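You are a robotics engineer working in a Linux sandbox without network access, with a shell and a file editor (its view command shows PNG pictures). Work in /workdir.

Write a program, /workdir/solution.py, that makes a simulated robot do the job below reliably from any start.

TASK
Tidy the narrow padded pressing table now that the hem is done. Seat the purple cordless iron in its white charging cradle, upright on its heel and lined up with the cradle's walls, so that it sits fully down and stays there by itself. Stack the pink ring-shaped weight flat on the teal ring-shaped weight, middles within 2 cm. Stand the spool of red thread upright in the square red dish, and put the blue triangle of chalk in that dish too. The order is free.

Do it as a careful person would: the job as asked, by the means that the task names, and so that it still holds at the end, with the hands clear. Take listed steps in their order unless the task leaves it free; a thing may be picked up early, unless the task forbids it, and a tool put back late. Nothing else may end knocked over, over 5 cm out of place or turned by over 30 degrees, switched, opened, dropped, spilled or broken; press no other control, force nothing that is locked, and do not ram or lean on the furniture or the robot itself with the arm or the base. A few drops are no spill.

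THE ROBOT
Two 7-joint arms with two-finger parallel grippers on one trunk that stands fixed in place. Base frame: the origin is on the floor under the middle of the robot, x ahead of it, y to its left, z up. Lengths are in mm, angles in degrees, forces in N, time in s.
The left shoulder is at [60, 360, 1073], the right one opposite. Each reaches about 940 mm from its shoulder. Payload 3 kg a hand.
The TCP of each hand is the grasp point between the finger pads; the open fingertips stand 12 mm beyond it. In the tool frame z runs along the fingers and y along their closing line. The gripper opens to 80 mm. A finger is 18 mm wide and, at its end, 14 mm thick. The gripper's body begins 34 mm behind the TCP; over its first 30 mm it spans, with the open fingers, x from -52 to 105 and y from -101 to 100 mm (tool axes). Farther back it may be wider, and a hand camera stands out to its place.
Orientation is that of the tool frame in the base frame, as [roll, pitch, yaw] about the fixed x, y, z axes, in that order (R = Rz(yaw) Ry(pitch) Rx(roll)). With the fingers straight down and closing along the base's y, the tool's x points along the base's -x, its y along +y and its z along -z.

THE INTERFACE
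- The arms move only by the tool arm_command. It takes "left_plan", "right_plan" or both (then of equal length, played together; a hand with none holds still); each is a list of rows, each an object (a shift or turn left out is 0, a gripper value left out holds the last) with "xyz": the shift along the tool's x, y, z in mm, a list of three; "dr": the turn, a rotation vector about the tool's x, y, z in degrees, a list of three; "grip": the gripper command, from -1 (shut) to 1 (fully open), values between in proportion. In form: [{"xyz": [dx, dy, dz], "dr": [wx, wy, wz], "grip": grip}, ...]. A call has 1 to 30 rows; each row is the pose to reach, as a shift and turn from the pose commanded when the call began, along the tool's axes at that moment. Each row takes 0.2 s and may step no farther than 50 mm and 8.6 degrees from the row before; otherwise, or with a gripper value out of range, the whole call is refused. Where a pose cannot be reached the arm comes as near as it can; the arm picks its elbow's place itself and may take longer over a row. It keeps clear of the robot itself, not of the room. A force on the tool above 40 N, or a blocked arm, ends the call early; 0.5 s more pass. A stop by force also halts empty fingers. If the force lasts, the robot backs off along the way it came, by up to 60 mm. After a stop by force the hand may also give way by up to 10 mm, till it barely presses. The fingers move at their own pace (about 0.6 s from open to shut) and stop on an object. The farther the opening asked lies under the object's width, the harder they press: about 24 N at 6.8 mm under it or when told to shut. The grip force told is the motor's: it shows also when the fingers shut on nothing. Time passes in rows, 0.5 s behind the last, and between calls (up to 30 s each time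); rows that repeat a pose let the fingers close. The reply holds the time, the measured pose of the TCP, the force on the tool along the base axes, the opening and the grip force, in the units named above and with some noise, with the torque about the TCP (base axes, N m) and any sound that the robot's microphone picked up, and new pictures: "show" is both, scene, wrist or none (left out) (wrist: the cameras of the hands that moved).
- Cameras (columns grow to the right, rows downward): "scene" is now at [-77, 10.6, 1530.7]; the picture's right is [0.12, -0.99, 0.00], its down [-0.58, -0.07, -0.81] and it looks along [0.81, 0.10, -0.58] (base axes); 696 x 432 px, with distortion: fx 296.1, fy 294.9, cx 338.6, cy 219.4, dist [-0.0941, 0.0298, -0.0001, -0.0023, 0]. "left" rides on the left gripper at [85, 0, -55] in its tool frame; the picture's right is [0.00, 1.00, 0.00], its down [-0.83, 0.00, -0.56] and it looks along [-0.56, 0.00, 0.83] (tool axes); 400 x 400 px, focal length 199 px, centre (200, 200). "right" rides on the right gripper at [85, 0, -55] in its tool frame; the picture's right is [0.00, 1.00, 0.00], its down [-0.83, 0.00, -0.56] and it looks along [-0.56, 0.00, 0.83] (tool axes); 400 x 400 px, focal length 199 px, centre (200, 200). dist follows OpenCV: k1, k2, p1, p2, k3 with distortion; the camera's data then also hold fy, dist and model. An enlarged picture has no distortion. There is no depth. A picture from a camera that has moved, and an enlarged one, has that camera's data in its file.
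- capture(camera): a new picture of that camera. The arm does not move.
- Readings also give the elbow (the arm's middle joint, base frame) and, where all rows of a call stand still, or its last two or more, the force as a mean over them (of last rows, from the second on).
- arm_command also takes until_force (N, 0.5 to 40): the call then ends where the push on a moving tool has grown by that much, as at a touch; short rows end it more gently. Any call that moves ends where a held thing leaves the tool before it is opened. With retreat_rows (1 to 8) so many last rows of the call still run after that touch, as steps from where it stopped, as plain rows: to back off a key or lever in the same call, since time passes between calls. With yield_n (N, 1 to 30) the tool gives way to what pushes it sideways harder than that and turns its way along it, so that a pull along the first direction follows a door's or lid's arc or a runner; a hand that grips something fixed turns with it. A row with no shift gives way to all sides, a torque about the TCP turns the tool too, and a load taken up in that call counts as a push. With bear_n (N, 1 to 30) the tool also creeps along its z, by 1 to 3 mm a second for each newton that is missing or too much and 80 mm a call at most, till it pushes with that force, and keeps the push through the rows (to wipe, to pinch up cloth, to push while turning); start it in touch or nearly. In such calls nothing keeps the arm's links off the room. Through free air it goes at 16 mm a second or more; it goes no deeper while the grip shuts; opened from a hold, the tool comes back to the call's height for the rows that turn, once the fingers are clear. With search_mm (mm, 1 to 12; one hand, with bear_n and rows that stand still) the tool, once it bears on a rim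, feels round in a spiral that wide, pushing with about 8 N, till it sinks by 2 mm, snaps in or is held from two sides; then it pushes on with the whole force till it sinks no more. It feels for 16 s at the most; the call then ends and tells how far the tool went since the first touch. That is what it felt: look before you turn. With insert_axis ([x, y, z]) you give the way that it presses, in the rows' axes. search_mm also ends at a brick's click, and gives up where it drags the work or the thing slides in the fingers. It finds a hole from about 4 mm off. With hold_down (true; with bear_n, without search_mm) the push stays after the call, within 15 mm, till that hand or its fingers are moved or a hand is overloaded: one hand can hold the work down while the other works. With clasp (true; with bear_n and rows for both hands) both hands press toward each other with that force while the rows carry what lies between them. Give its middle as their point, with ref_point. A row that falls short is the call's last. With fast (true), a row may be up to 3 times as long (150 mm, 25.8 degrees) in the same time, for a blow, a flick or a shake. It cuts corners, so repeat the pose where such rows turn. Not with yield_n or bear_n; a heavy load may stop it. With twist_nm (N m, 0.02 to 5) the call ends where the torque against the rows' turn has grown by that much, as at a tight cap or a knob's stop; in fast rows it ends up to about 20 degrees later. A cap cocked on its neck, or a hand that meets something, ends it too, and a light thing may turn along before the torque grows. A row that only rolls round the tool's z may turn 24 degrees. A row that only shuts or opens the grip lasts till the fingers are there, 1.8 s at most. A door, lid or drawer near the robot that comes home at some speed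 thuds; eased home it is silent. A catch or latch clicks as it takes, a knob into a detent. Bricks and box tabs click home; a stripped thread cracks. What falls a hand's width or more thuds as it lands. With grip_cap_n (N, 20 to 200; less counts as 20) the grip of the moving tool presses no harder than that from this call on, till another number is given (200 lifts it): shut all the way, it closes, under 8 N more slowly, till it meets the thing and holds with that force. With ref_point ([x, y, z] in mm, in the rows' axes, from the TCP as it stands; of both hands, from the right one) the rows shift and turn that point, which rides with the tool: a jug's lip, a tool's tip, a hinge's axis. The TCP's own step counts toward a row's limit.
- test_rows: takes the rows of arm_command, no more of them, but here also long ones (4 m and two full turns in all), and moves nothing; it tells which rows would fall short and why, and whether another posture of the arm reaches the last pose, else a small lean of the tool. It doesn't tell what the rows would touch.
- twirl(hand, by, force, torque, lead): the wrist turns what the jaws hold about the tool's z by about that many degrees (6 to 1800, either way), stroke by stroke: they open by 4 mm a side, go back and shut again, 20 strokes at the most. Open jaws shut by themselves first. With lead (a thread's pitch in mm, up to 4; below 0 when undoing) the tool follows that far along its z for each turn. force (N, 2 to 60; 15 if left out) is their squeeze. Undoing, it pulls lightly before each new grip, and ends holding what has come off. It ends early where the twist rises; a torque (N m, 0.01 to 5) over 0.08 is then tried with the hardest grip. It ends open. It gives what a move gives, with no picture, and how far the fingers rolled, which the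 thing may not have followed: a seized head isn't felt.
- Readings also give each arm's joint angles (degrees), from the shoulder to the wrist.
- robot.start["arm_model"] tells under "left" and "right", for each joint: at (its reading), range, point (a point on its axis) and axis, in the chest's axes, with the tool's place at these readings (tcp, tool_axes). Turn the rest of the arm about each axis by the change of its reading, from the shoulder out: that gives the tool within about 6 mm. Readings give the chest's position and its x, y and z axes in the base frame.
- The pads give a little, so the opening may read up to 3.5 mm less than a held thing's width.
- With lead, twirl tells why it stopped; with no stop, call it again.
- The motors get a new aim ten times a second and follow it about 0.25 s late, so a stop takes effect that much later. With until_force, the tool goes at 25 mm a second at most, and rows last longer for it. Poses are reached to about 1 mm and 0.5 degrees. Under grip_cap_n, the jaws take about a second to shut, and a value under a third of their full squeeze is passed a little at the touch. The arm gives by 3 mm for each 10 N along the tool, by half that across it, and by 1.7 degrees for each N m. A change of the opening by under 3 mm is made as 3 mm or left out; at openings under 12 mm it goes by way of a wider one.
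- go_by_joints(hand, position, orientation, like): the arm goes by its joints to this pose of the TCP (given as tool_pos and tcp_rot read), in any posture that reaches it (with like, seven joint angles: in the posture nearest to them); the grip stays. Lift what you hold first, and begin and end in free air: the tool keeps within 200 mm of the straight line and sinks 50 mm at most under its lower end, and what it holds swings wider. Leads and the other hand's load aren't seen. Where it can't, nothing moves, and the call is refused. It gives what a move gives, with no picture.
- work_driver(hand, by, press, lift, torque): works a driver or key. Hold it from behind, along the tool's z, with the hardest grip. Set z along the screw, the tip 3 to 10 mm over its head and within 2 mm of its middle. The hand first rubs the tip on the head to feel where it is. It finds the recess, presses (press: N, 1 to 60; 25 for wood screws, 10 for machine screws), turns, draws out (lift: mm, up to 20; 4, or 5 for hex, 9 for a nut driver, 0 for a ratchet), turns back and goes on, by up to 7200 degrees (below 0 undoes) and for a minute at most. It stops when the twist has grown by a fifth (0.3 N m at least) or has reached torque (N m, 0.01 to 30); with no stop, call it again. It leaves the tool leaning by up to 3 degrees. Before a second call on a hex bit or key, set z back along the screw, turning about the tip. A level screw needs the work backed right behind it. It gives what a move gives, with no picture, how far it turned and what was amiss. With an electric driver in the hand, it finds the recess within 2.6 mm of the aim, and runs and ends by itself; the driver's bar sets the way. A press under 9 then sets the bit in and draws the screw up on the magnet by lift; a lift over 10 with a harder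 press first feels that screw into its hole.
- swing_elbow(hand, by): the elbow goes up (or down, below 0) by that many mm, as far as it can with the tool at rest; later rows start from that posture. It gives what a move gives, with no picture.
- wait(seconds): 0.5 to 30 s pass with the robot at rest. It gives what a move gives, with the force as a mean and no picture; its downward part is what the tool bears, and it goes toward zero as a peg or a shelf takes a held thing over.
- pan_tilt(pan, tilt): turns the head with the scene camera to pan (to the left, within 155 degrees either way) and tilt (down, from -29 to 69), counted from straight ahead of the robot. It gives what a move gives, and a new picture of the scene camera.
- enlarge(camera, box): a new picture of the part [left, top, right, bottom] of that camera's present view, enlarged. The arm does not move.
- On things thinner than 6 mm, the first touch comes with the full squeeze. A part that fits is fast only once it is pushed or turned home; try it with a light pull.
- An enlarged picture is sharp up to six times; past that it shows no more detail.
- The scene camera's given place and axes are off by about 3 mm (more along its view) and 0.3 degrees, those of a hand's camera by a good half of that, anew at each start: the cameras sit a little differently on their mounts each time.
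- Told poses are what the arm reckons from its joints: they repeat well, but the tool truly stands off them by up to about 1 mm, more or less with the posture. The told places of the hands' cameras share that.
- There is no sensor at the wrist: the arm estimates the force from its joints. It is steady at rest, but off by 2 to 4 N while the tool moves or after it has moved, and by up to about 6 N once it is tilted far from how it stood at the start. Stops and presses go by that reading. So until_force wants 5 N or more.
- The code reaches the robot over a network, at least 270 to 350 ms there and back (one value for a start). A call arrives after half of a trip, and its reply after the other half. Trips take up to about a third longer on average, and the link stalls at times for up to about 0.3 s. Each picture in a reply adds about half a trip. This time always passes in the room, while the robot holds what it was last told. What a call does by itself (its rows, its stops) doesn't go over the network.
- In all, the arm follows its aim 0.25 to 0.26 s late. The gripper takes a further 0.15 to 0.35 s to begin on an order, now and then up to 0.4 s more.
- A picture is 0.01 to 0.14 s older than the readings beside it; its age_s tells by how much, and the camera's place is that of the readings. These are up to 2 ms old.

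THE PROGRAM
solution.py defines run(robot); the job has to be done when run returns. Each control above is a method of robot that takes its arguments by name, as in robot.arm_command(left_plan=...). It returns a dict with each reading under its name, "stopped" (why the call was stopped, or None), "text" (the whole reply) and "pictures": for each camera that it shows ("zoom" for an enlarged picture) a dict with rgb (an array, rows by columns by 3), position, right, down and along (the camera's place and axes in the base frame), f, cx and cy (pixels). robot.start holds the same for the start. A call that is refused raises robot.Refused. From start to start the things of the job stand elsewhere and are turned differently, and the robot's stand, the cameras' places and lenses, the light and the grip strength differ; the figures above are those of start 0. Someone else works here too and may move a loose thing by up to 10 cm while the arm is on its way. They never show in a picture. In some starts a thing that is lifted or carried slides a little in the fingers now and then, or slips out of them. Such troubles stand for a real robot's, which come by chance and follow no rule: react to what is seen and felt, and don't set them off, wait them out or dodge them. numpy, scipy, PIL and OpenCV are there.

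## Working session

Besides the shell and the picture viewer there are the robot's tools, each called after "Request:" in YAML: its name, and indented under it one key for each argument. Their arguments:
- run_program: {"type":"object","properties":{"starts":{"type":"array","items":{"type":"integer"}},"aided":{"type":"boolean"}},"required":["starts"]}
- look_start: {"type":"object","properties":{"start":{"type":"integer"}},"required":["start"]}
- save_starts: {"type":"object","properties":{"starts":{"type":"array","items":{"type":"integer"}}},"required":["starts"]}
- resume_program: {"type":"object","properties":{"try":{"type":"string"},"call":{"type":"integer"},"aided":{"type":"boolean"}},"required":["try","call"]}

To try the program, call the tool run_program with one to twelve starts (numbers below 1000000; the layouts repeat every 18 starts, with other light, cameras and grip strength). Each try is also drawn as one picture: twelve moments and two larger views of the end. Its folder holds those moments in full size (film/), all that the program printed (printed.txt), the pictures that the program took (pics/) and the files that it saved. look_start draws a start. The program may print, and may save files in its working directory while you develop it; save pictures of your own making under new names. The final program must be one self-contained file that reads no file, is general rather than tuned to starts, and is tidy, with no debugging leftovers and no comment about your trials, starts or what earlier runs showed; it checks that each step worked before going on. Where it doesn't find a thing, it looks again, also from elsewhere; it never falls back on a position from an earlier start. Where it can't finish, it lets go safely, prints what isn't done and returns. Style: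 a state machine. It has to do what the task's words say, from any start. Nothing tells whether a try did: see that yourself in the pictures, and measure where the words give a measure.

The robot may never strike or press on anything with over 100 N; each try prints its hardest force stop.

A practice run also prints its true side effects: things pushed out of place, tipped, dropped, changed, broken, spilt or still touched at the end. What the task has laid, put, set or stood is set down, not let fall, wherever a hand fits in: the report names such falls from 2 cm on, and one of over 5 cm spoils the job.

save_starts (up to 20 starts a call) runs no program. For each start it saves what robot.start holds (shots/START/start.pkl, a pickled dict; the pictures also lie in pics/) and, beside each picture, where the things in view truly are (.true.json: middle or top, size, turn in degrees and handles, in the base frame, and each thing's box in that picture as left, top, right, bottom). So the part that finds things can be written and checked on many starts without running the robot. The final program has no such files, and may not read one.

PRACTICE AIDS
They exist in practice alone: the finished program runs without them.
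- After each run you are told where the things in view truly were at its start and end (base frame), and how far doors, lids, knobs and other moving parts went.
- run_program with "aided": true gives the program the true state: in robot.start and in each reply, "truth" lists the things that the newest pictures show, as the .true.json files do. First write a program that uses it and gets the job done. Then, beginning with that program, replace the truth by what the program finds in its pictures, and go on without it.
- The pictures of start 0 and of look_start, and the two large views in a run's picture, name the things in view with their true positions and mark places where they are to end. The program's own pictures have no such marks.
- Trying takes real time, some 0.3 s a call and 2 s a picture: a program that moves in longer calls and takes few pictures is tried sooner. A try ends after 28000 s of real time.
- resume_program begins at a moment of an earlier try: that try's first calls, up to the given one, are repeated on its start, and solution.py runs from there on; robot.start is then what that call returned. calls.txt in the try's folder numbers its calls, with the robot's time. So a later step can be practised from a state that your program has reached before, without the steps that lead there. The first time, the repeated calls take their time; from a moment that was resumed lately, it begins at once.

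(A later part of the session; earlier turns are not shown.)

```bash
cd /workdir/dev; cat src/c_arm.py src/d_plan.py
```

```text
# ------------------------------------------------------------------ arms

DOWN = turn(Y * 180)   # fingers down, closing along the base's y, the camera on the robot's side
POSTURES = {'down': (6, -30, 3, 130, 0, 80, 8), 'level': (45, 0, 0, 140, -130, 56, -30)}   # of the right arm
TOUCH = 6.5          # force that counts as a touch
HIGH = TABLE + 305   # height at which the fingers pass over everything


class Trouble(Exception):
    """A step cannot go on as planned."""


def pointing(yaw, pitch):
    """The tool pointing along a heading, dipped by pitch, with its camera on top."""
    return turn(Z * yaw) @ turn(Y * (90 + pitch)) @ turn(Z * 180)


def backed(tool, distance):
    return tool @ shift(-Z * distance)


def between(a, b, share):
    delta = inverse(a) @ b
    return a @ shift(delta[:3, 3] * share) @ turn(rotvec(delta) * share)


def corners(zone, height=60):
    return np.array([(x, y, TABLE + z) for x in zone[0] for y in zone[1] for z in (0, height)])


def zoomed(robot, camera, view, points):
    """A new, sharper picture of the part of this view that holds these points."""
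    pixels = view.pixels(points).clip(0, view.size)
    box = np.r_[pixels.min(0), pixels.max(0)].round().astype(int)
    if (box[2:] - box[:2]).min() < 16:
        box = np.r_[0, 0, view.size]
    return robot.enlarge(camera=camera, box=box.tolist())['pictures']['zoom']


class Arm:
    def __init__(self, robot, side, readings):
        self.robot, self.side, self.readings = robot, side, readings
        self.sign = 1 if side == 'left' else -1
        self.shoulder = shift((60, 360 * self.sign, 1073))
        self.home = shift((430, 360 * self.sign, 1250)) @ DOWN
        self.posture = 'down'
        self.first_view, self.first_tool = View(readings['pictures'][side]), self.tool
        self.camera_error = self.finger_offset()   # in the tool frame

    @property
    def tool(self):
        pose = shift(self.readings[self.side + '_tool_pos'])
        pose[:3, :3] = Rotation.from_euler('xyz', self.readings[self.side + '_tcp_rot'], degrees=True).as_matrix()
        return pose

    @property
    def width(self):
        return self.readings[self.side + '_gripper_width']

    def finger_offset(self):
        """How far from their known place the fingers show, which tells how the camera sits on its mount."""
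        tool, palm = self.tool, hand_solids(self.width)[-1:]
        match = self.first_view.fit(Shape(finger_solids(self.width)), [tool], [(tool, palm)],
                                    np.hstack([tool[:3, :3].T, np.zeros((3, 3))]), (1.4, 0.6, 0.25, 0.1))
        return (inverse(tool) @ match.pose)[:3, 3] * (match.score > 0.2)

    def play(self, rows, **options):
        self.readings.update(self.robot.arm_command(**{self.side + '_plan': rows}, **options))
        return self.readings['stopped']

    def rows(self, goal, shares):
        delta = inverse(self.tool) @ goal
        return [{'xyz': (delta[:3, 3] * share).tolist(), 'dr': (rotvec(delta) * share).tolist()} for share in shares]

    def check_arrival(self, goal):
        if self.readings['stopped'] or not is_near(self.tool, goal, 5, 3):
            raise Trouble(self.readings['stopped'] or f'the {self.side} hand fell short of its aim')

    def move(self, goal, step=45.0):
        """Goes straight to a pose through free air, starting and ending gently."""
        delta = inverse(self.tool) @ goal
        count = int(np.ceil(np.pi / 2 * max(norm(delta[:3, 3]) / step, norm(rotvec(delta)) / 8, 0.5)))
        if count > 30:
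            self.move(between(self.tool, goal, 0.5), step)
            return self.move(goal, step)
        self.play(self.rows(goal, (1 - np.cos(np.pi * np.arange(1, count + 1) / count)) / 2))
        return self.check_arrival(goal)

    def feel(self, goal, step, force=TOUCH):
        """Goes slowly towards a pose; tells whether something stopped the hand."""
        delta = inverse(self.tool) @ goal
        count = int(np.clip(np.ceil(max(norm(delta[:3, 3]) / step, norm(rotvec(delta)) / 4)), 1, 30))
        return bool(self.play(self.rows(goal, np.arange(1, count + 1) / count), until_force=force))

    def creep(self, goal):
        """Goes slowly to a pose past things that it should not touch."""
        self.feel(goal, 4, 2 * TOUCH)
        self.check_arrival(goal)

    def swing(self, goal, posture):
        """Changes between the fingers-down and the level posture."""
        joints = np.array(POSTURES[posture]) * np.where(np.arange(7) % 2, 1, -self.sign)
        angles = Rotation.from_matrix(goal[:3, :3]).as_euler('xyz', degrees=True)
        self.readings.update(self.robot.go_by_joints(
            hand=self.side, position=goal[:3, 3].tolist(), orientation=angles.tolist(), like=joints.tolist()))
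        self.posture = posture
        self.check_arrival(goal)

    def grip(self, opening):
        self.play([{'grip': float(np.clip(opening / 40 - 1, -1, 1))}] * 3)

    def view(self, points=None, error=0.0):
        """What the hand's camera sees now; enlarged to the given points, if any, and rid of a known error."""
        if points is None:
            picture = self.robot.capture(camera=self.side)['pictures'][self.side]
        else:
            picture = zoomed(self.robot, self.side, self.first_view, moved(self.first_tool @ inverse(self.tool), points))
        picture = dict(picture, position=picture['position'] - self.tool[:3, :3] @ self.camera_error - error)
        return View(picture, [(self.tool, hand_solids(self.width))])


# ------------------------------------------------------------------ planning

@dataclass
class Step:
    thing: str
    base: str          # what it is put in or on
    words: str
    seat: float        # height of its foot above the table once it is there
    support: float     # how far off the base's middle it still rests at that height
    opening: float     # of the fingers on the way in
    slack: float       # by which they open to let go
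    widths: tuple      # range of the opening that shows a good hold
    stops: tuple       # distances before the grasp at which the hand looks
    attempts: int = 0
    misses: int = 0    # times that it came down on something else than its seat


def steps():
    """The iron goes first, as it stands in the way; the chalk before the spool, as the palm needs the room."""
    return [Step('iron', 'cradle', 'seat the iron in its cradle', 30, 25, 61, 3.2, (50, 60), (110, 55, 25, 0)),
            Step('chalk', 'dish', 'put the chalk in the dish', 4, 44, 54, 7, (31, 43), (100, 40, 0)),
            Step('spool', 'dish', 'stand the spool in the dish', 4, 44, 60, 25, (21, 55), (100, 40, 0)),
            Step('pink ring', 'teal ring', 'stack the pink ring on the teal ring', 14, 30, 80, 20, (55, 68), (100, 40, 0))]


HOOK = shift(X * 21) @ turn(Y * 8)   # takes the finger in the iron's loop up to its top, where it bears the weight
SLANT = shift((-2, 0, 38.5)) @ turn(Y * -38) @ DOWN   # a grasp that suits the spool both lying and standing
LOOSE = 57.2                         # opening at which the fingers can slide along the iron


@lru_cache(maxsize=8)
def hand_points(opening):
    """Points all over the hand, its camera and the wrist, in the tool frame."""
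    def block(xs, ys, zs):
        axes = [np.linspace(low, high, 2 + int((high - low) / 10)) for low, high in (xs, ys, zs)]
        return np.stack(np.meshgrid(*axes), -1).reshape(-1, 3)

    return np.vstack([solid.edges[::2, :3] for solid in finger_solids(opening)] + [
        block((-20, 20), (-102, 102), (-35, -34)), block((-32, 32), (-102, 102), (-100, -48)),
        block((20, 105), (-22, 22), (-75, -36)), block((-52, -20), (-22, 22), (-75, -50)),
        level(circle(58), *range(-260, -99, 20)), block((55, 92), (-30, 30), (-200, -110))])


def clearance(points, known, without=()):
    """Least distance between these points and the known things."""
    gaps = [solid.distance(moved(inverse(pose), points[points[:, 2] < pose[2, 3] + SHAPES[name].top + 30]))
            for name, pose in known.items() if name not in without for solid in SHAPES[name].solids]
    return min([30.0] + [gap.min() for gap in gaps if len(gap)])


def swept(points, start, end):
    """Where points that ride with the tool pass on its straight way."""
    count = 10 + int(norm((end - start)[:3, 3]) / 25)
    return np.vstack([moved(between(start, end, share), points) for share in np.linspace(0, 1, count)])


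def grasps(name, pose):
    """The tool's possible poses in the frame of a thing that has this pose."""
    if not is_upright(pose):   # a fallen spool: aslant, to stand it up, or by its ends, to fetch it out of a corner
        return [SLANT] + [inverse(LYING) @ placed(0, 0, height, yaw) @ DOWN for height in (25, 35) for yaw in (90, -90)]
    if name == 'iron':    # across the sole and the body, one finger where the handle's loop is widest
        return [shift((-22.5, -12 * side, 120)) @ pointing(90 * side, 8) for side in (1, -1)]
    if name == 'chalk':   # from a flat side to the corner opposite
        return [turn(Z * corner) @ placed(0, 3.9, 14, flip) @ DOWN for corner in (0, 120, 240) for flip in (0, 180)]
    height = 37.5 if name == 'spool' else 15   # the spool by its thread, under the upper flange
    return [placed(0, 0, height, yaw) @ DOWN for yaw in range(0, 360, 10)]


def goals(step, known):
    """The poses in which the thing may be set down."""
    base = known[step.base] @ shift(Z * step.seat)
    if step.thing == 'iron':   # the sole stands out, so the play lies on the handle's side; a miss shifts the aim
        return [base @ turn(Z * yaw) @ shift(X * (2.8, 0.3, 5.3)[step.misses % 3]) for yaw in (0, 180)]
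    if step.thing == 'chalk':
        return [base @ turn(Z * yaw) @ shift((x, -3.9, 0)) @ turn(Z * corner)
                for yaw in (0, 90, 180, 270) for x in (-11, 11) for corner in (0, 120, 240)]
    if step.thing == 'spool':
        foot = level(circle(15.6, 16), 4)
        spots = [base @ shift((x, y, 0)) for x in range(-22, 23, 2) for y in range(-22, 23, 2)]
        base = max(spots, key=lambda spot: clearance(moved(spot, foot), known, ('spool', 'iron', 'cradle')))
    return [base @ turn(Z * yaw) for yaw in range(0, 360, 10)]


def best(options, rating):
    ratings = [rating(option) for option in options]
    if max(ratings) == -np.inf:
        raise Trouble('there is no room for the hand')
    return options[np.argmax(ratings)]


def is_done(step, known):
    if step.thing not in known or step.base not in known:
        return False
    local = inverse(known[step.thing]) @ known[step.base]
    if abs(local[2, 3] + step.seat) > 3.5 or local[2, 2] < np.cos(np.radians(3.5)):
        return False
    if step.thing == 'iron':
        return -10 < local[0, 3] < 1 and abs(local[1, 3]) < 11 and abs(wrapped(yaw_of(local), 180)) < 6
    if step.thing == 'pink ring':
        return norm(local[:2, 3]) < 12
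    return np.abs(inverse(local)[:2, 3]).max() < 35


def around(pose, reach):
    return tuple((value - reach, value + reach) for value in pose[:2, 3])


# ------------------------------------------------------------------ keeping track of the things

SURE = 0.35   # least score of a match that is believed


class Table:
    """Where the things stand, as far as they have been seen."""

    def __init__(self, job_steps):
        self.known = {}    # name -> pose
        self.doubts = {}   # name -> how far off that pose may be
        self.firsts = {}   # name -> pose in which it was first seen
        self.steps = {step.thing: step for step in job_steps}

    def put(self, name, pose, doubt):
        self.known[name], self.doubts[name] = pose, doubt
        self.firsts.setdefault(name, pose)

    def screens(self, name):
        return [(pose, SHAPES[other].solids) for other, pose in self.known.items() if other != name]

    def supported(self, view, name, match):
        """A match on the table that lies over the thing's base is fitted anew at the height of its seat."""
        step = self.steps.get(name)
        if step is None or step.base not in self.known:
            return match
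        guess = view.raised(match.pose, step.seat)
        middle = moved(inverse(self.known[step.base]) @ guess, Z * SHAPES[name].top / 2)
        if np.abs(middle[:2]).max() > step.support:
            return match
        return view.fit(SHAPES[name], [guess], self.screens(name))

    def possible(self, view, name, matches):
        """Those matches of which enough shows, and which do not stand inside another thing."""
        return [match for match in (self.supported(view, name, match) for match in matches)
                if match.visible > 0.4 and clearance(moved(match.pose, SHAPES[name].points), self.known, [name]) > -12]

    def fallen_spools(self, view):
        """Matches for the spool lying near its last place, with its foot towards that place."""
        last = self.known['spool']
        matches = view.search(LYING_SPOOL, around(last, 120), self.screens('spool'))
        for match in matches:
            match.pose = min((match.pose @ turn(Z * yaw) @ LYING for yaw in (0, 180)), key=lambda pose: apart(pose, last))
        return self.possible(view, 'spool', matches)

    def find(self, view, name, wanted):
        """Tries the thing's last place; searches if it is wanted, or is missing from a place that is in view."""
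        shape, screens = SHAPES[name], self.screens(name)
        stayed = Match(None)
        if name in self.known:
            stayed = view.fit(shape, [self.known[name]], screens)
        if not wanted and (stayed.score >= SURE + 0.1 or stayed.visible < 0.6):
            return stayed
        matches = self.possible(view, name, view.search(shape, ZONE, screens))
        if name == 'spool' and wanted and name in self.known and max(m.score for m in matches + [stayed]) < SURE:
            matches = self.fallen_spools(view)
        margin = 0.04 if wanted else 0.15   # by which a match elsewhere has to be better; more if it is partly hidden
        return max([stayed] + matches,
                   key=lambda match: match.score - (match is not stayed) * (margin + 0.3 * (1 - match.visible)))

    def note(self, view, wanted=(), ignored=()):
        """Takes from a view the wanted things, and others that it shows better or elsewhere. Returns those seen."""
        seen = set()
        for name, shape in SHAPES.items():
            match = Match(None) if name in ignored else self.find(view, name, name in wanted or name not in self.known)
            if match.score < SURE:
                continue
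            seen.add(name)
            pose, last = match.pose, self.known.get(name)
            ray = view.eye - pose[:3, 3]
            doubt = ray @ ray / ray[2] / 130 / match.visible ** 2   # grows with distance and with a flat angle
            if last is not None and shape.period:
                spin = yaw_of(inverse(last) @ pose)
                pose = pose @ turn(Z * (wrapped(spin, shape.period) - spin))
            close_up = name in wanted and match.visible > 0.45 and norm(ray) < 600
            if last is None or close_up or doubt < self.doubts[name] or apart(last, pose) > 2 * min(doubt, norm(ray) / 65) + 4:
                self.put(name, pose, doubt)
        return seen

    def note_lean(self, view, name):
        """Lets a thing rise and lean across the line of sight, and keeps that pose if it plainly fits better."""
        shape, pose, screens = SHAPES[name], self.known[name], self.screens(name)
        ahead = (pose[:3, 3] - view.eye) * (1, 1, 0) / apart(pose, shift(view.eye))
        freedom = np.array([np.r_[np.cross(Z, ahead), 0, 0, 0], np.r_[Z, 0, 0, 0], np.r_[0, 0, 0, ahead]])
        match = view.fit(shape, [pose], screens, freedom)
        if match.score > view.judge(shape, pose, screens).score + 0.15:
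            self.known[name] = match.pose
```

```bash
cd /workdir/dev; cat src/a_geom.py src/b_see.py
```

```text
from dataclasses import dataclass, field
from functools import lru_cache

import cv2
import numpy as np
from scipy.ndimage import gaussian_filter1d
from scipy.spatial import ConvexHull
from scipy.spatial.transform import Rotation

TABLE = 897.0                               # height of the table's top
ZONE = ((190.0, 1010.0), (-330.0, 310.0))   # x and y range in which things are looked for
X, Y, Z = np.eye(3)


# ------------------------------------------------------------------ poses (4 x 4, mm, degrees)

def shift(vector):
    out = np.eye(4)
    out[:3, 3] = vector
    return out


def turn(vector):
    out = np.eye(4)
    out[:3, :3] = Rotation.from_rotvec(vector, degrees=True).as_matrix()
    return out


def placed(x, y, z, yaw=0.0):
    return shift((x, y, z)) @ turn(Z * yaw)


def at_height(pose, height):
    return shift(Z * (height - pose[2, 3])) @ pose


def inverse(pose):
    return np.linalg.inv(pose)


def moved(pose, points):
    return np.asarray(points, float) @ pose[:3, :3].T + pose[:3, 3]


def rotvec(pose):
    return Rotation.from_matrix(pose[:3, :3]).as_rotvec(degrees=True)


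def heading(vector):
    return np.degrees(np.arctan2(vector[1], vector[0]))


def yaw_of(pose):
    return heading(pose[:3, 0])


def wrapped(angle, period=360.0):
    return (angle + period / 2) % period - period / 2


def norm(vector):
    return float(np.linalg.norm(vector))


def is_near(a, b, distance, angle):
    miss = inverse(a) @ b
    return norm(miss[:3, 3]) < distance and norm(rotvec(miss)) < angle


def is_upright(pose):
    return pose[2, 2] > 0.7


def apart(a, b):
    """Level distance between two poses."""
    return norm(a[:2, 3] - b[:2, 3])


# ------------------------------------------------------------------ shapes

def circle(radius, count=28):
    angles = np.linspace(0, 2 * np.pi, count, endpoint=False)
    return radius * np.column_stack([np.cos(angles), np.sin(angles)])


def rounded(corners, radius):
    points = (np.asarray(corners, float)[:, None] + circle(radius, 12)).reshape(-1, 2)
    return points[ConvexHull(points).vertices]


def oblong(x, y, radius=0.0):
    corners = np.array([(1, 1), (-1, 1), (-1, -1), (1, -1)]) * (x / 2 - radius, y / 2 - radius)
    return rounded(corners, radius) if radius else corners


def level(outline, *heights):
    return np.array([(x, y, z) for z in heights for x, y in outline], float)


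def mirrored(points):
    return np.vstack([points, np.array(points) * (1, -1, 1)])


def bevelled(outline, bottom, top, bevel):
    """A level plate with its lower and upper edges cut back."""
    middle = outline.mean(0)
    inner = outline - bevel * (outline - middle) / np.linalg.norm(outline - middle, axis=1)[:, None]
    return np.vstack([level(outline, bottom + bevel, top - bevel), level(inner, bottom, top)])


def layer(x0, x1, bevel, half_outline):
    """An upright plate that is the same on both sides of y = 0."""
    outline = np.array(half_outline + [(-y, z) for y, z in half_outline], float)
    inner = outline - bevel * np.column_stack([np.sign(outline[:, 0]) * (np.abs(outline[:, 0]) > 5),
                                               (outline[:, 1] > 200) * 1.5 - (outline[:, 1] < 20)])
    return np.vstack([level(outline, x0 + bevel, x1 - bevel), level(inner, x0, x1)])[:, [2, 0, 1]]


def along_line(a, b, spacing=3.0):
    """Points on a segment, each with the piece of the segment that it stands for."""
    count = max(1, round(norm(b - a) / spacing))
    return [np.r_[a + (b - a) * (k + 0.5) / count, (b - a) / count] for k in range(count)]


class Solid:
    """A convex piece of a thing. With a wall it is hollow and open at its top.

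    A smooth one shows no creases; a joined one goes on above and below, so its level edges do not show."""

    def __init__(self, points, wall=0.0, smooth=False, joined=False):
        hull = ConvexHull(points)
        self.planes = np.unique(hull.equations.round(4), axis=0)
        self.wall = wall
        edges = []
        for i, neighbours in enumerate(hull.neighbors):
            for k, j in enumerate(neighbours):
                n1, n2 = hull.equations[i, :3], hull.equations[j, :3]
                if j > i and n1 @ n2 < 0.9999 and not (joined and max(abs(n1[2]), abs(n2[2])) > 0.99):
                    a, b = hull.points[np.delete(hull.simplices[i], k)]
                    crease = not smooth and n1 @ n2 < 0.5
                    edges += [np.r_[piece, n1, n2, crease] for piece in along_line(a, b)]
        self.edges = np.array(edges)

    def contour(self, eye):
        rays = eye - self.edges[:, :3]
        front1 = (rays * self.edges[:, 6:9]).sum(1) > 0
        front2 = (rays * self.edges[:, 9:12]).sum(1) > 0
        return self.edges[(front1 != front2) | (front1 & (self.edges[:, 12] > 0)), :6]

    def hides(self, points, eye, grown):
        start = points @ self.planes[:, :3].T + self.planes[:, 3] - grown
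        slope = (eye - points) @ self.planes[:, :3].T
        cross = -start / np.where(np.abs(slope) < 1e-9, 1e-9, slope)
        enters = np.where(slope < 0, cross, 0.0).max(1).clip(0)
        leaves = np.where(slope >= 0, cross, 1.0)
        hidden = enters < leaves.min(1).clip(None, 1)
        if self.wall:
            hidden &= (enters > 0) | (self.planes[leaves.argmin(1), 2] < 0.99)
        return hidden

    def distance(self, points):
        gaps = points @ self.planes[:, :3].T + self.planes[:, 3]
        if not self.wall:
            return gaps.max(1)
        sides = gaps[:, np.abs(self.planes[:, 2]) < 0.1].max(1)
        return np.maximum(gaps.max(1), -sides - self.wall)


@dataclass
class Shape:
    """What a thing looks like. Its origin is the middle of its foot."""
    solids: list
    period: float = 0.0                         # turn after which it looks the same; 0 if round
    top: float = 0.0                            # its height
    rims: list = field(default_factory=list)    # outlines on its flat top, the outer one first
    core: list = field(default_factory=list)    # (colour, height, radius) of level discs that stand out so coloured
    skins: list = field(default_factory=list)   # (colour, points on the surface, share of them that must show it)

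    def __post_init__(self):
        loops = [level(rim, self.top) for rim in self.rims[1:]]
        self.points = np.vstack([solid.edges[::3, :3] for solid in self.solids])
        self.marks = np.array([piece for loop in loops for a, b in zip(loop, np.roll(loop, 1, 0))
                               for piece in along_line(a, b)]).reshape(-1, 6)


def ring_shape(colour):
    skin = np.vstack([level(circle(32), 4, 10), level(circle(22, 14), 14)])
    return Shape([Solid(level(circle(32), 0, 14))], 0, 14, [circle(32), circle(11, 16)],
                 [(colour, 12, 30)], [(colour, skin, 0.45)])


def dish_shape():
    rim = oblong(88.5, 88.5, 6)
    solid = Solid(np.vstack([level(rim, 4, 25), level(oblong(82, 82, 6), 0)]), wall=3, smooth=True)
    skin = np.vstack([level(oblong(86, 86, 12), 25), level(oblong(70, 70, 15), 4)])
    return Shape([solid], 90, 25, [rim], [('bright red', 18, 44)], [('bright red', skin, 0.6)])


def chalk_shape():
    rim = rounded([(0, 15.5), (-13.42, -7.75), (13.42, -7.75)], 7.3)
    skin = np.vstack([level(rim * 0.7, 8), level(rim[::3] * 0.3, 8), level(rim, 4)])
    return Shape([Solid(bevelled(rim, 0, 8, 1.5), smooth=True)], 120, 8, [rim, rim * 0.96],
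                 [('blue', 6, 16)], [('blue', skin, 0.55)])


def cradle_shape():
    rims = [oblong(116, 108), oblong(100, 92)]
    solids = [Solid(bevelled(oblong(129, 119, 7.5), 0, 30, 6), smooth=True), Solid(level(rims[0], 30, 44), wall=8)]
    skin = np.vstack([level(oblong(108, 100, 20), 44), level(oblong(80, 70, 30), 30)])
    return Shape(solids, 180, 44, rims, skins=[('white', skin, 0.9)])


def spool_shape(pose, *looks):
    """The spool in a pose, with the period, top, rims and core that it then has."""
    parts = [(15.6, 16, 49, 52), (12.8, 24, 5, 49), (15.6, 16, 0, 2.5)]
    solids = [Solid(moved(pose, level(circle(radius, count), low, high)), smooth=high - low > 10)
              for radius, count, low, high in parts]
    skins = [('red', moved(pose, level(circle(12.8, 16), 14, 24, 34)), 0.4),
             ('white', moved(pose, level(circle(10, 12), 0, 52)), 0.7)]
    return Shape(solids, *looks, skins)


def iron_shape():
    """Upright on its heel; x runs from the sole to the handle."""
    handle = [level(circle(10.5, 12) + (x, 0), z) for x, z in ((30.3, 50), (36, 116), (31, 157), (21.5, 186))]
    solids = [layer(-49, -45, 0, [(39, 13), (43, 87), (29.3, 186), (1, 247)]),
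              layer(-43, -26.3, 3.5, [(38.2, 0.5), (42.5, 89), (28.5, 188), (1, 246)]),
              layer(-20, 3, 3.5, [(35, 5.5), (39, 89), (26.8, 189), (1, 239)]),
              mirrored([(4.3, 17.5, 154), (28.8, 19, 169), (26, 16.5, 178), (1.8, 9.5, 222.5)]),
              mirrored([(2.5, 32, 33), (36.3, 31.5, 33), (3, 26, 60.5), (30, 20, 52)]),
              bevelled(oblong(61.3, 70, 6) + (11.1, 0), 2, 30, 4)]
    bars = [Solid(np.vstack(pair), smooth=True, joined=True) for pair in zip(handle, handle[1:])]
    return Shape([Solid(points, smooth=True) for points in solids] + bars, 360, 250,
                 core=[('purple', z, 14) for z in (10, 50, 100, 150, 200, 235)])


def finger_solids(opening):
    """Both fingers in the tool frame, each as a pad, a slanting bar and a root in two parts."""
    sections = [[(0, -6), (0, 9), (13.5, 9), (14, -6)], [(7.5, -6), (14, -6), (26, -21.5), (17.5, -21.5)],
                [(17.5, -21.5), (26, -21.5), (26, -35), (17.5, -35)], [(11, -25), (18, -23.5), (18, -35), (11, -35)]]
    return [Solid([(x, (y + opening / 2) * side, z) for x in (-9, 9) for y, z in section])
            for section in sections for side in (1, -1)]


def hand_solids(opening):
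    return finger_solids(opening) + [Solid(np.vstack([level(oblong(40, 204), -34), level(oblong(64, 204), -75)]))]


LYING = shift((-26, 0, 15.6)) @ turn(Y * 90)   # the spool on its side, from the spot under its middle
LYING_SPOOL = spool_shape(LYING, 180, 22, [oblong(50, 26)], [('red', 18, 12)])
SHAPES = {
    'iron': iron_shape(), 'dish': dish_shape(), 'teal ring': ring_shape('teal'), 'pink ring': ring_shape('pink'),
    'spool': spool_shape(np.eye(4), 0, 52, [circle(15.6, 16), circle(4.3, 10)],
                         [('red', 12, 12), ('red', 28, 12), ('white', 52, 15)]),
    'chalk': chalk_shape(), 'cradle': cradle_shape()}
COLOURS = {   # hue, its half range, the least and the most saturation
    'purple': (310, 20, 0.20, 2), 'pink': (338, 18, 0.10, 2), 'red': (1, 14, 0.13, 2), 'bright red': (0, 8, 0.4, 2),
    'teal': (186, 22, 0.14, 2), 'blue': (218, 18, 0.10, 2), 'white': (0, 360, -1, 0.25)}


# ------------------------------------------------------------------ seeing

def sampled(image, pixels):
    pixels = np.atleast_3d(pixels).astype(np.float32) - 0.5
    return cv2.remap(image, pixels[..., 0], pixels[..., 1], cv2.INTER_LINEAR)


def balanced(rgb):
    """Takes out the colour of the light, as the greyish pixels show it: first overall, then patch by patch."""
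    for window in (1401, 121):
        high, low = rgb.max(2), rgb.min(2)
        grey = (high - low < 0.22 * high) & (high > 50)
        white = cv2.blur(rgb * grey[..., None], (window, window)) + 8
        rgb = rgb * white.mean(2, keepdims=True) / white
    return rgb


def edge_field(rgb, blur=0.8):
    """For each pixel (cos 2a, sin 2a) of the edge's normal; 1 long on a clear edge, 0 off it."""
    red, green, blue = cv2.split(cv2.GaussianBlur(rgb, (0, 0), blur))
    layers = cv2.merge([(red + green + blue) / 3, red - green, blue - green])
    gx, gy = cv2.Scharr(layers, -1, 1, 0) / 32, cv2.Scharr(layers, -1, 0, 1) / 32
    strongest = cv2.dilate((gx * gx + gy * gy).sum(2), np.ones((5, 5)))
    floor = (0.02 * cv2.blur(layers[..., 0], (9, 9)) + 0.5) ** 2
    return np.dstack([(gx * gx - gy * gy).sum(2), 2 * (gx * gy).sum(2)]) / (strongest + floor)[..., None]


def doubled(normals):
    return np.column_stack([normals[:, 0] ** 2 - normals[:, 1] ** 2, 2 * normals[:, 0] * normals[:, 1]])


@dataclass
class Match:
    pose: np.ndarray
    score: float = 0.0     # share of the visible contour that lies on edges, less for wrong colours
    visible: float = 0.0   # share of the contour that is in view


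class View:
    """One picture, in which shapes are searched and fitted. Screens are (pose, solids) that may hide them."""

    def __init__(self, picture, screens=()):
        self.picture = picture
        self.screens = list(screens)
        self.eye = np.array(picture['position'], float)
        self.axes = np.array([picture[key] for key in ('right', 'down', 'along')], float)
        self.rgb = balanced(picture['rgb'].astype(np.float32))
        self.size = np.array(self.rgb.shape[1::-1])
        self.hsv = cv2.cvtColor(cv2.GaussianBlur(self.rgb, (0, 0), 0.8) / 255, cv2.COLOR_RGB2HSV)
        self.edges = edge_field(self.rgb)
        self.tints = {}

    def pixels(self, points):
        x, y, z = np.moveaxis((points - self.eye) @ self.axes.T, -1, 0)
        x, y = x / z.clip(1), y / z.clip(1)
        if 'dist' in self.picture:
            r2 = (x * x + y * y).clip(0, 2)
            gain = 1 + self.picture['dist'][0] * r2 + self.picture['dist'][1] * r2 * r2
            x, y = x * gain, y * gain
        return np.stack([x, y], -1) * self.picture['f'] + (self.picture['cx'], self.picture['cy'])

    def tint(self, colour):
        if colour not in self.tints:
            hue, span, least, most = COLOURS[colour]
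            near = (span - np.abs(wrapped(self.hsv[..., 0] - hue))) / 6
            strong = np.minimum(self.hsv[..., 1] - least, most - self.hsv[..., 1]) / 0.08
            self.tints[colour] = (near + 0.5).clip(0, 1) * (strong + 0.5).clip(0, 1)
        return self.tints[colour]

    def unhidden(self, points, screens, grown):
        pixels = self.pixels(points)
        shown = ((pixels > 2) & (pixels < self.size - 2)).all(1)
        for pose, solids in self.screens + screens:
            local, eye = moved(inverse(pose), points), moved(inverse(pose), self.eye)
            for solid in solids:
                shown &= ~solid.hides(local, eye, grown)
        return shown

    def facing(self, shape, pose, points):
        """Which of a shape's own points it does not hide itself."""
        eye = moved(inverse(pose), self.eye)
        return ~np.any([solid.hides(points, eye, -0.6) for solid in shape.solids], 0)

    def contour(self, shape, pose, screens):
        """The visible contour: points, their normals and lengths in the picture, and its share of all."""
        eye = moved(inverse(pose), self.eye)
        pieces = np.vstack([solid.contour(eye) for solid in shape.solids] + [shape.marks])
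        pieces = pieces[self.facing(shape, pose, pieces[:, :3])]
        points, steps = moved(pose, pieces[:, :3]), pieces[:, 3:] @ pose[:3, :3].T
        shown = self.unhidden(points, screens, 1.0)
        points, steps = points[shown], steps[shown]
        tangents = self.pixels(points + steps / 2) - self.pixels(points - steps / 2)
        lengths = np.linalg.norm(tangents, axis=1) + 1e-6
        return points, tangents[:, ::-1] * (1, -1) / lengths[:, None], lengths, shown.sum() / max(1, len(shown))

    def profiles(self, points, normals, offsets):
        """How much of an edge like the expected one lies at these offsets across the contour."""
        pixels = self.pixels(points)[:, None] + normals[:, None] * offsets[:, None]
        return (sampled(self.edges, pixels) * doubled(normals)[:, None]).sum(2).clip(-0.2)

    def nudge(self, shape, pose, screens, freedom, step):
        """The best pose on a grid of 9 steps along each freedom (a shift and a turn about the origin)."""
        points, normals, lengths, _ = self.contour(shape, pose, screens)
        if len(points) < 8:
            return pose, 0.0
        flows = freedom[:, None, :3] + np.cross(np.radians(freedom[:, None, 3:]), points - pose[:3, 3])
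        rates = ((self.pixels(points + flows * 0.1) - self.pixels(points)) * normals).sum(2) * 10 * step
        grid = np.stack(np.meshgrid(*[np.arange(-4, 5)] * len(freedom)), -1).reshape(-1, len(freedom))
        reach = int(min(4 * np.abs(rates).sum(0).max() + 2, 150))
        profiles = self.profiles(points, normals, np.arange(-4 * reach, 4 * reach + 1) / 4)
        profiles = gaussian_filter1d(profiles, max(1.0, 2 * np.abs(rates).max(0).mean()), axis=1)
        index = np.rint(grid @ rates * 4 + 4 * reach).astype(int).clip(0, 8 * reach)
        scores = profiles[np.arange(len(points)), index] @ lengths / lengths.sum()
        best = np.argmax(scores - 2e-4 * (grid ** 2).sum(1))
        twist = grid[best] @ freedom * step
        return shift(pose[:3, 3] + twist[:3]) @ turn(twist[3:]) @ shift(-pose[:3, 3]) @ pose, scores[best]

    def judge(self, shape, pose, screens):
        """Edges that all run one way prove little, so each direction counts alike."""
        points, normals, lengths, visible = self.contour(shape, pose, screens)
        if len(points) < 8:
            return Match(pose)
        slack = max(0.7, 0.7 * self.picture['f'] / norm(pose[:3, 3] - self.eye))
        on_edge = self.profiles(points, normals, np.linspace(-slack, slack, 7)).max(1).clip(0)
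        found = np.linalg.det((normals.T * lengths * on_edge) @ normals)
        expected = np.linalg.det((normals.T * lengths) @ normals + np.eye(2) * 0.02 * lengths.sum())
        score = np.sqrt(max(found, 0) / expected) * min(1.0, visible / 0.2)
        for colour, skin, needed in shape.skins:
            skin = moved(pose, skin[self.facing(shape, pose, skin)])
            skin = skin[self.unhidden(skin, screens, 1.0)]
            share = sampled(self.tint(colour), self.pixels(skin)[None]).mean() if len(skin) > 2 else 0.8 * needed
            score *= min(1.0, share / needed)
        return Match(pose, score, visible)

    def fit(self, shape, guesses, screens, freedom=None, steps=(2.0, 0.8, 0.3, 0.12)):
        if freedom is None:
            freedom = np.eye(6)[[0, 1] if is_upright(guesses[0]) and not shape.period else [0, 1, 5]]
        steps = np.array(steps) * max(1.0, norm(guesses[0][:3, 3] - self.eye) / 550)
        rough = sorted((self.nudge(shape, guess, screens, freedom, steps[0]) for guess in guesses),
                       key=lambda result: -result[1])
        matches = []
        for pose, _ in rough[:3]:
            for step in steps[1:]:
                pose, _ = self.nudge(shape, pose, screens, freedom, step)
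            matches.append(self.judge(shape, pose, screens))
        return max(matches, key=lambda match: match.score)

    def candidates(self, shape, zone, count=4, cell=2.0):
        """Places on the table where the picture, laid flat, answers best to the shape's colour and rims."""
        xs, ys = (np.arange(low - 70, high + 70, cell) for low, high in zone)
        plan = np.dstack(np.meshgrid(xs, ys))

        def flat(image, height):
            return sampled(image, self.pixels(np.dstack([plan, np.full(plan.shape[:2], TABLE + height)])))

        offsets = np.dstack(np.meshgrid(*[np.arange(-70, 71, cell)] * 2))
        radii = np.linalg.norm(offsets, axis=2)
        score = np.zeros(plan.shape[:2], np.float32)
        for colour, height, radius in shape.core:
            disc, band = radii < radius, (radii > radius + 8) & (radii < radius + 22)
            kernel = (disc / disc.sum() - band / band.sum()) / len(shape.core)
            score += cv2.filter2D(flat(self.tint(colour), height), -1, kernel)
        if shape.rims:
            cosines, sines = cv2.split(cv2.GaussianBlur(edge_field(flat(self.rgb, shape.top), 0.6), (0, 0), 0.7))
            answers = []
            for yaw in np.arange(0, shape.period or 1, 6):
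                loops = [moved(turn(Z * yaw), level(rim, 0)) for rim in shape.rims]
                pieces = np.array([piece for loop in loops for a, b in zip(loop, np.roll(loop, 1, 0))
                                   for piece in along_line(a, b, cell)])
                pieces = pieces[np.abs(pieces[:, :2]).max(1) < 70]
                weights = -doubled(pieces[:, 3:5] / np.linalg.norm(pieces[:, 3:5], axis=1)[:, None]) / len(pieces)
                kernels = np.zeros(radii.shape + (2,), np.float32)
                columns, rows = np.rint((pieces[:, :2] + 70) / cell).astype(int).T
                np.add.at(kernels, (rows, columns), weights)
                answers.append(cv2.filter2D(cosines, -1, kernels[..., 0]) + cv2.filter2D(sines, -1, kernels[..., 1]))
            score += 1.5 * np.max(answers, 0)
        pixels = self.pixels(np.dstack([plan, np.full(score.shape, TABLE)]))
        for values, (low, high) in ((plan, np.transpose(zone)), (pixels, (0, self.size))):
            score[((values < low) | (values > high)).any(2)] = -1
        places = []
        for _ in range(count):
            place = plan[np.unravel_index(score.argmax(), score.shape)]
            score[np.linalg.norm(plan - place, axis=2) < 16] = -1
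            places.append(place)
        return places

    def search(self, shape, zone, screens):
        yaws = np.arange(0, shape.period or 1, 15)
        return [self.fit(shape, [placed(x, y, TABLE, yaw) for yaw in yaws], screens)
                for x, y in self.candidates(shape, zone)]

    def raised(self, pose, rise):
        """The pose that looks much the same but stands that much higher."""
        ray = self.eye - pose[:3, 3]
        return shift(ray * rise / ray[2]) @ pose
```

```bash
cd /workdir; ls; ls runs* 2>/dev/null | tail -30; cat dev/ironlog.py; cat dev/case.py
```

```text
dev
pics
runs
shots
solution.py
start0
023_start47
023_start48
023_start49
023_start50
023_start51
024_start52
024_start53
024_start54
024_start55
025_start104
025_start125
025_start128
025_start146
025_start54
025_start56
025_start57
025_start58
025_start59
025_start60
026_start52
026_start53
026_start55
026_start61
026_start62
027_start52
027_start63
027_start64
027_start65
027_start66
027_start67
exec(open('/workdir/dev/lib.py').read())
for run in sys.argv[1:]:
  for e in json.load(open(f'/workdir/runs/{run}/log.json')):
    if e.get('thing')!='iron' or e['state']=='survey': continue
    T=np.array(e['T']['iron']); tool=np.array(e['tool']); K=e['known']; P=tool@np.array(e['held']) if e['held'] else np.array(K['iron']); r=e['raw']['iron']
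    ti=inverse(T)@tool; tb=inverse(P)@tool
    print(e['call'],e['state'],e['cam'],'w%.1f'%e['width'],'true',r['centre'],r['yaw'],'tilt',r['tilt'],r['foot_top_z'],'| tool in iron',ti[:3,3].round(1),round(heading(ti[:3,2]),1),'| believed',tb[:3,3].round(1),round(heading(tb[:3,2]),1))
# case.py run call name [run call name ...] : what find() sees
exec(open('/workdir/dev/lib.py').read())
for f in ('c_arm','d_plan'): exec(open(f'/workdir/dev/src/{f}.py').read())
def setup(e):
    v=cview(e); t=Table(steps()); t.known.update(e.get('known',{}))
    if e.get('held') is not None: v.screens.append((e['tool']@e['held'],SHAPES[e['thing']].solids))
    return v,t
if __name__=='__main__':
  ims=[]; a=sys.argv[1:]
  for run,call,n in zip(a[::3],a[1::3],a[2::3]):
    e=[e for e in dataset(run) if e['call']==int(call)][0]; v,t=setup(e); T=e['T'][n]; scr=t.screens(n); S=SHAPES[n]
    f=lambda m:'%.2f v%.2f %s'%(m.score,m.visible,err(n,m.pose,T).round(1))
    tm=v.fit(S,[T],scr); m=t.find(v,n,True); m=m if m.pose is not None else Match(T)
    print(run,call,n,e['state'],'dist %.0f'%norm(v.eye-T[:3,3]),'| true:',f(tm),'| stayed:',f(v.fit(S,[t.known[n]],scr)) if n in t.known else '-','| chosen:',f(m))
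    px=v.pixels(moved(T,S.points)); c=(px.min(0)+px.max(0))/2; r=(px.max(0)-px.min(0)).max()*.5+25; box=np.r_[c-r,c+r].clip(0)
    s=max(1,int(round(210/r))); im=overlay(v,[(S,T,(0,255,0)),(S,m.pose,(0,255,255))],scr,s,box); ims.append(cv2.resize(im,(420,int(420*im.shape[0]/im.shape[1]))))
  cv2.imwrite('/tmp/m.png',tile(ims,3))
```

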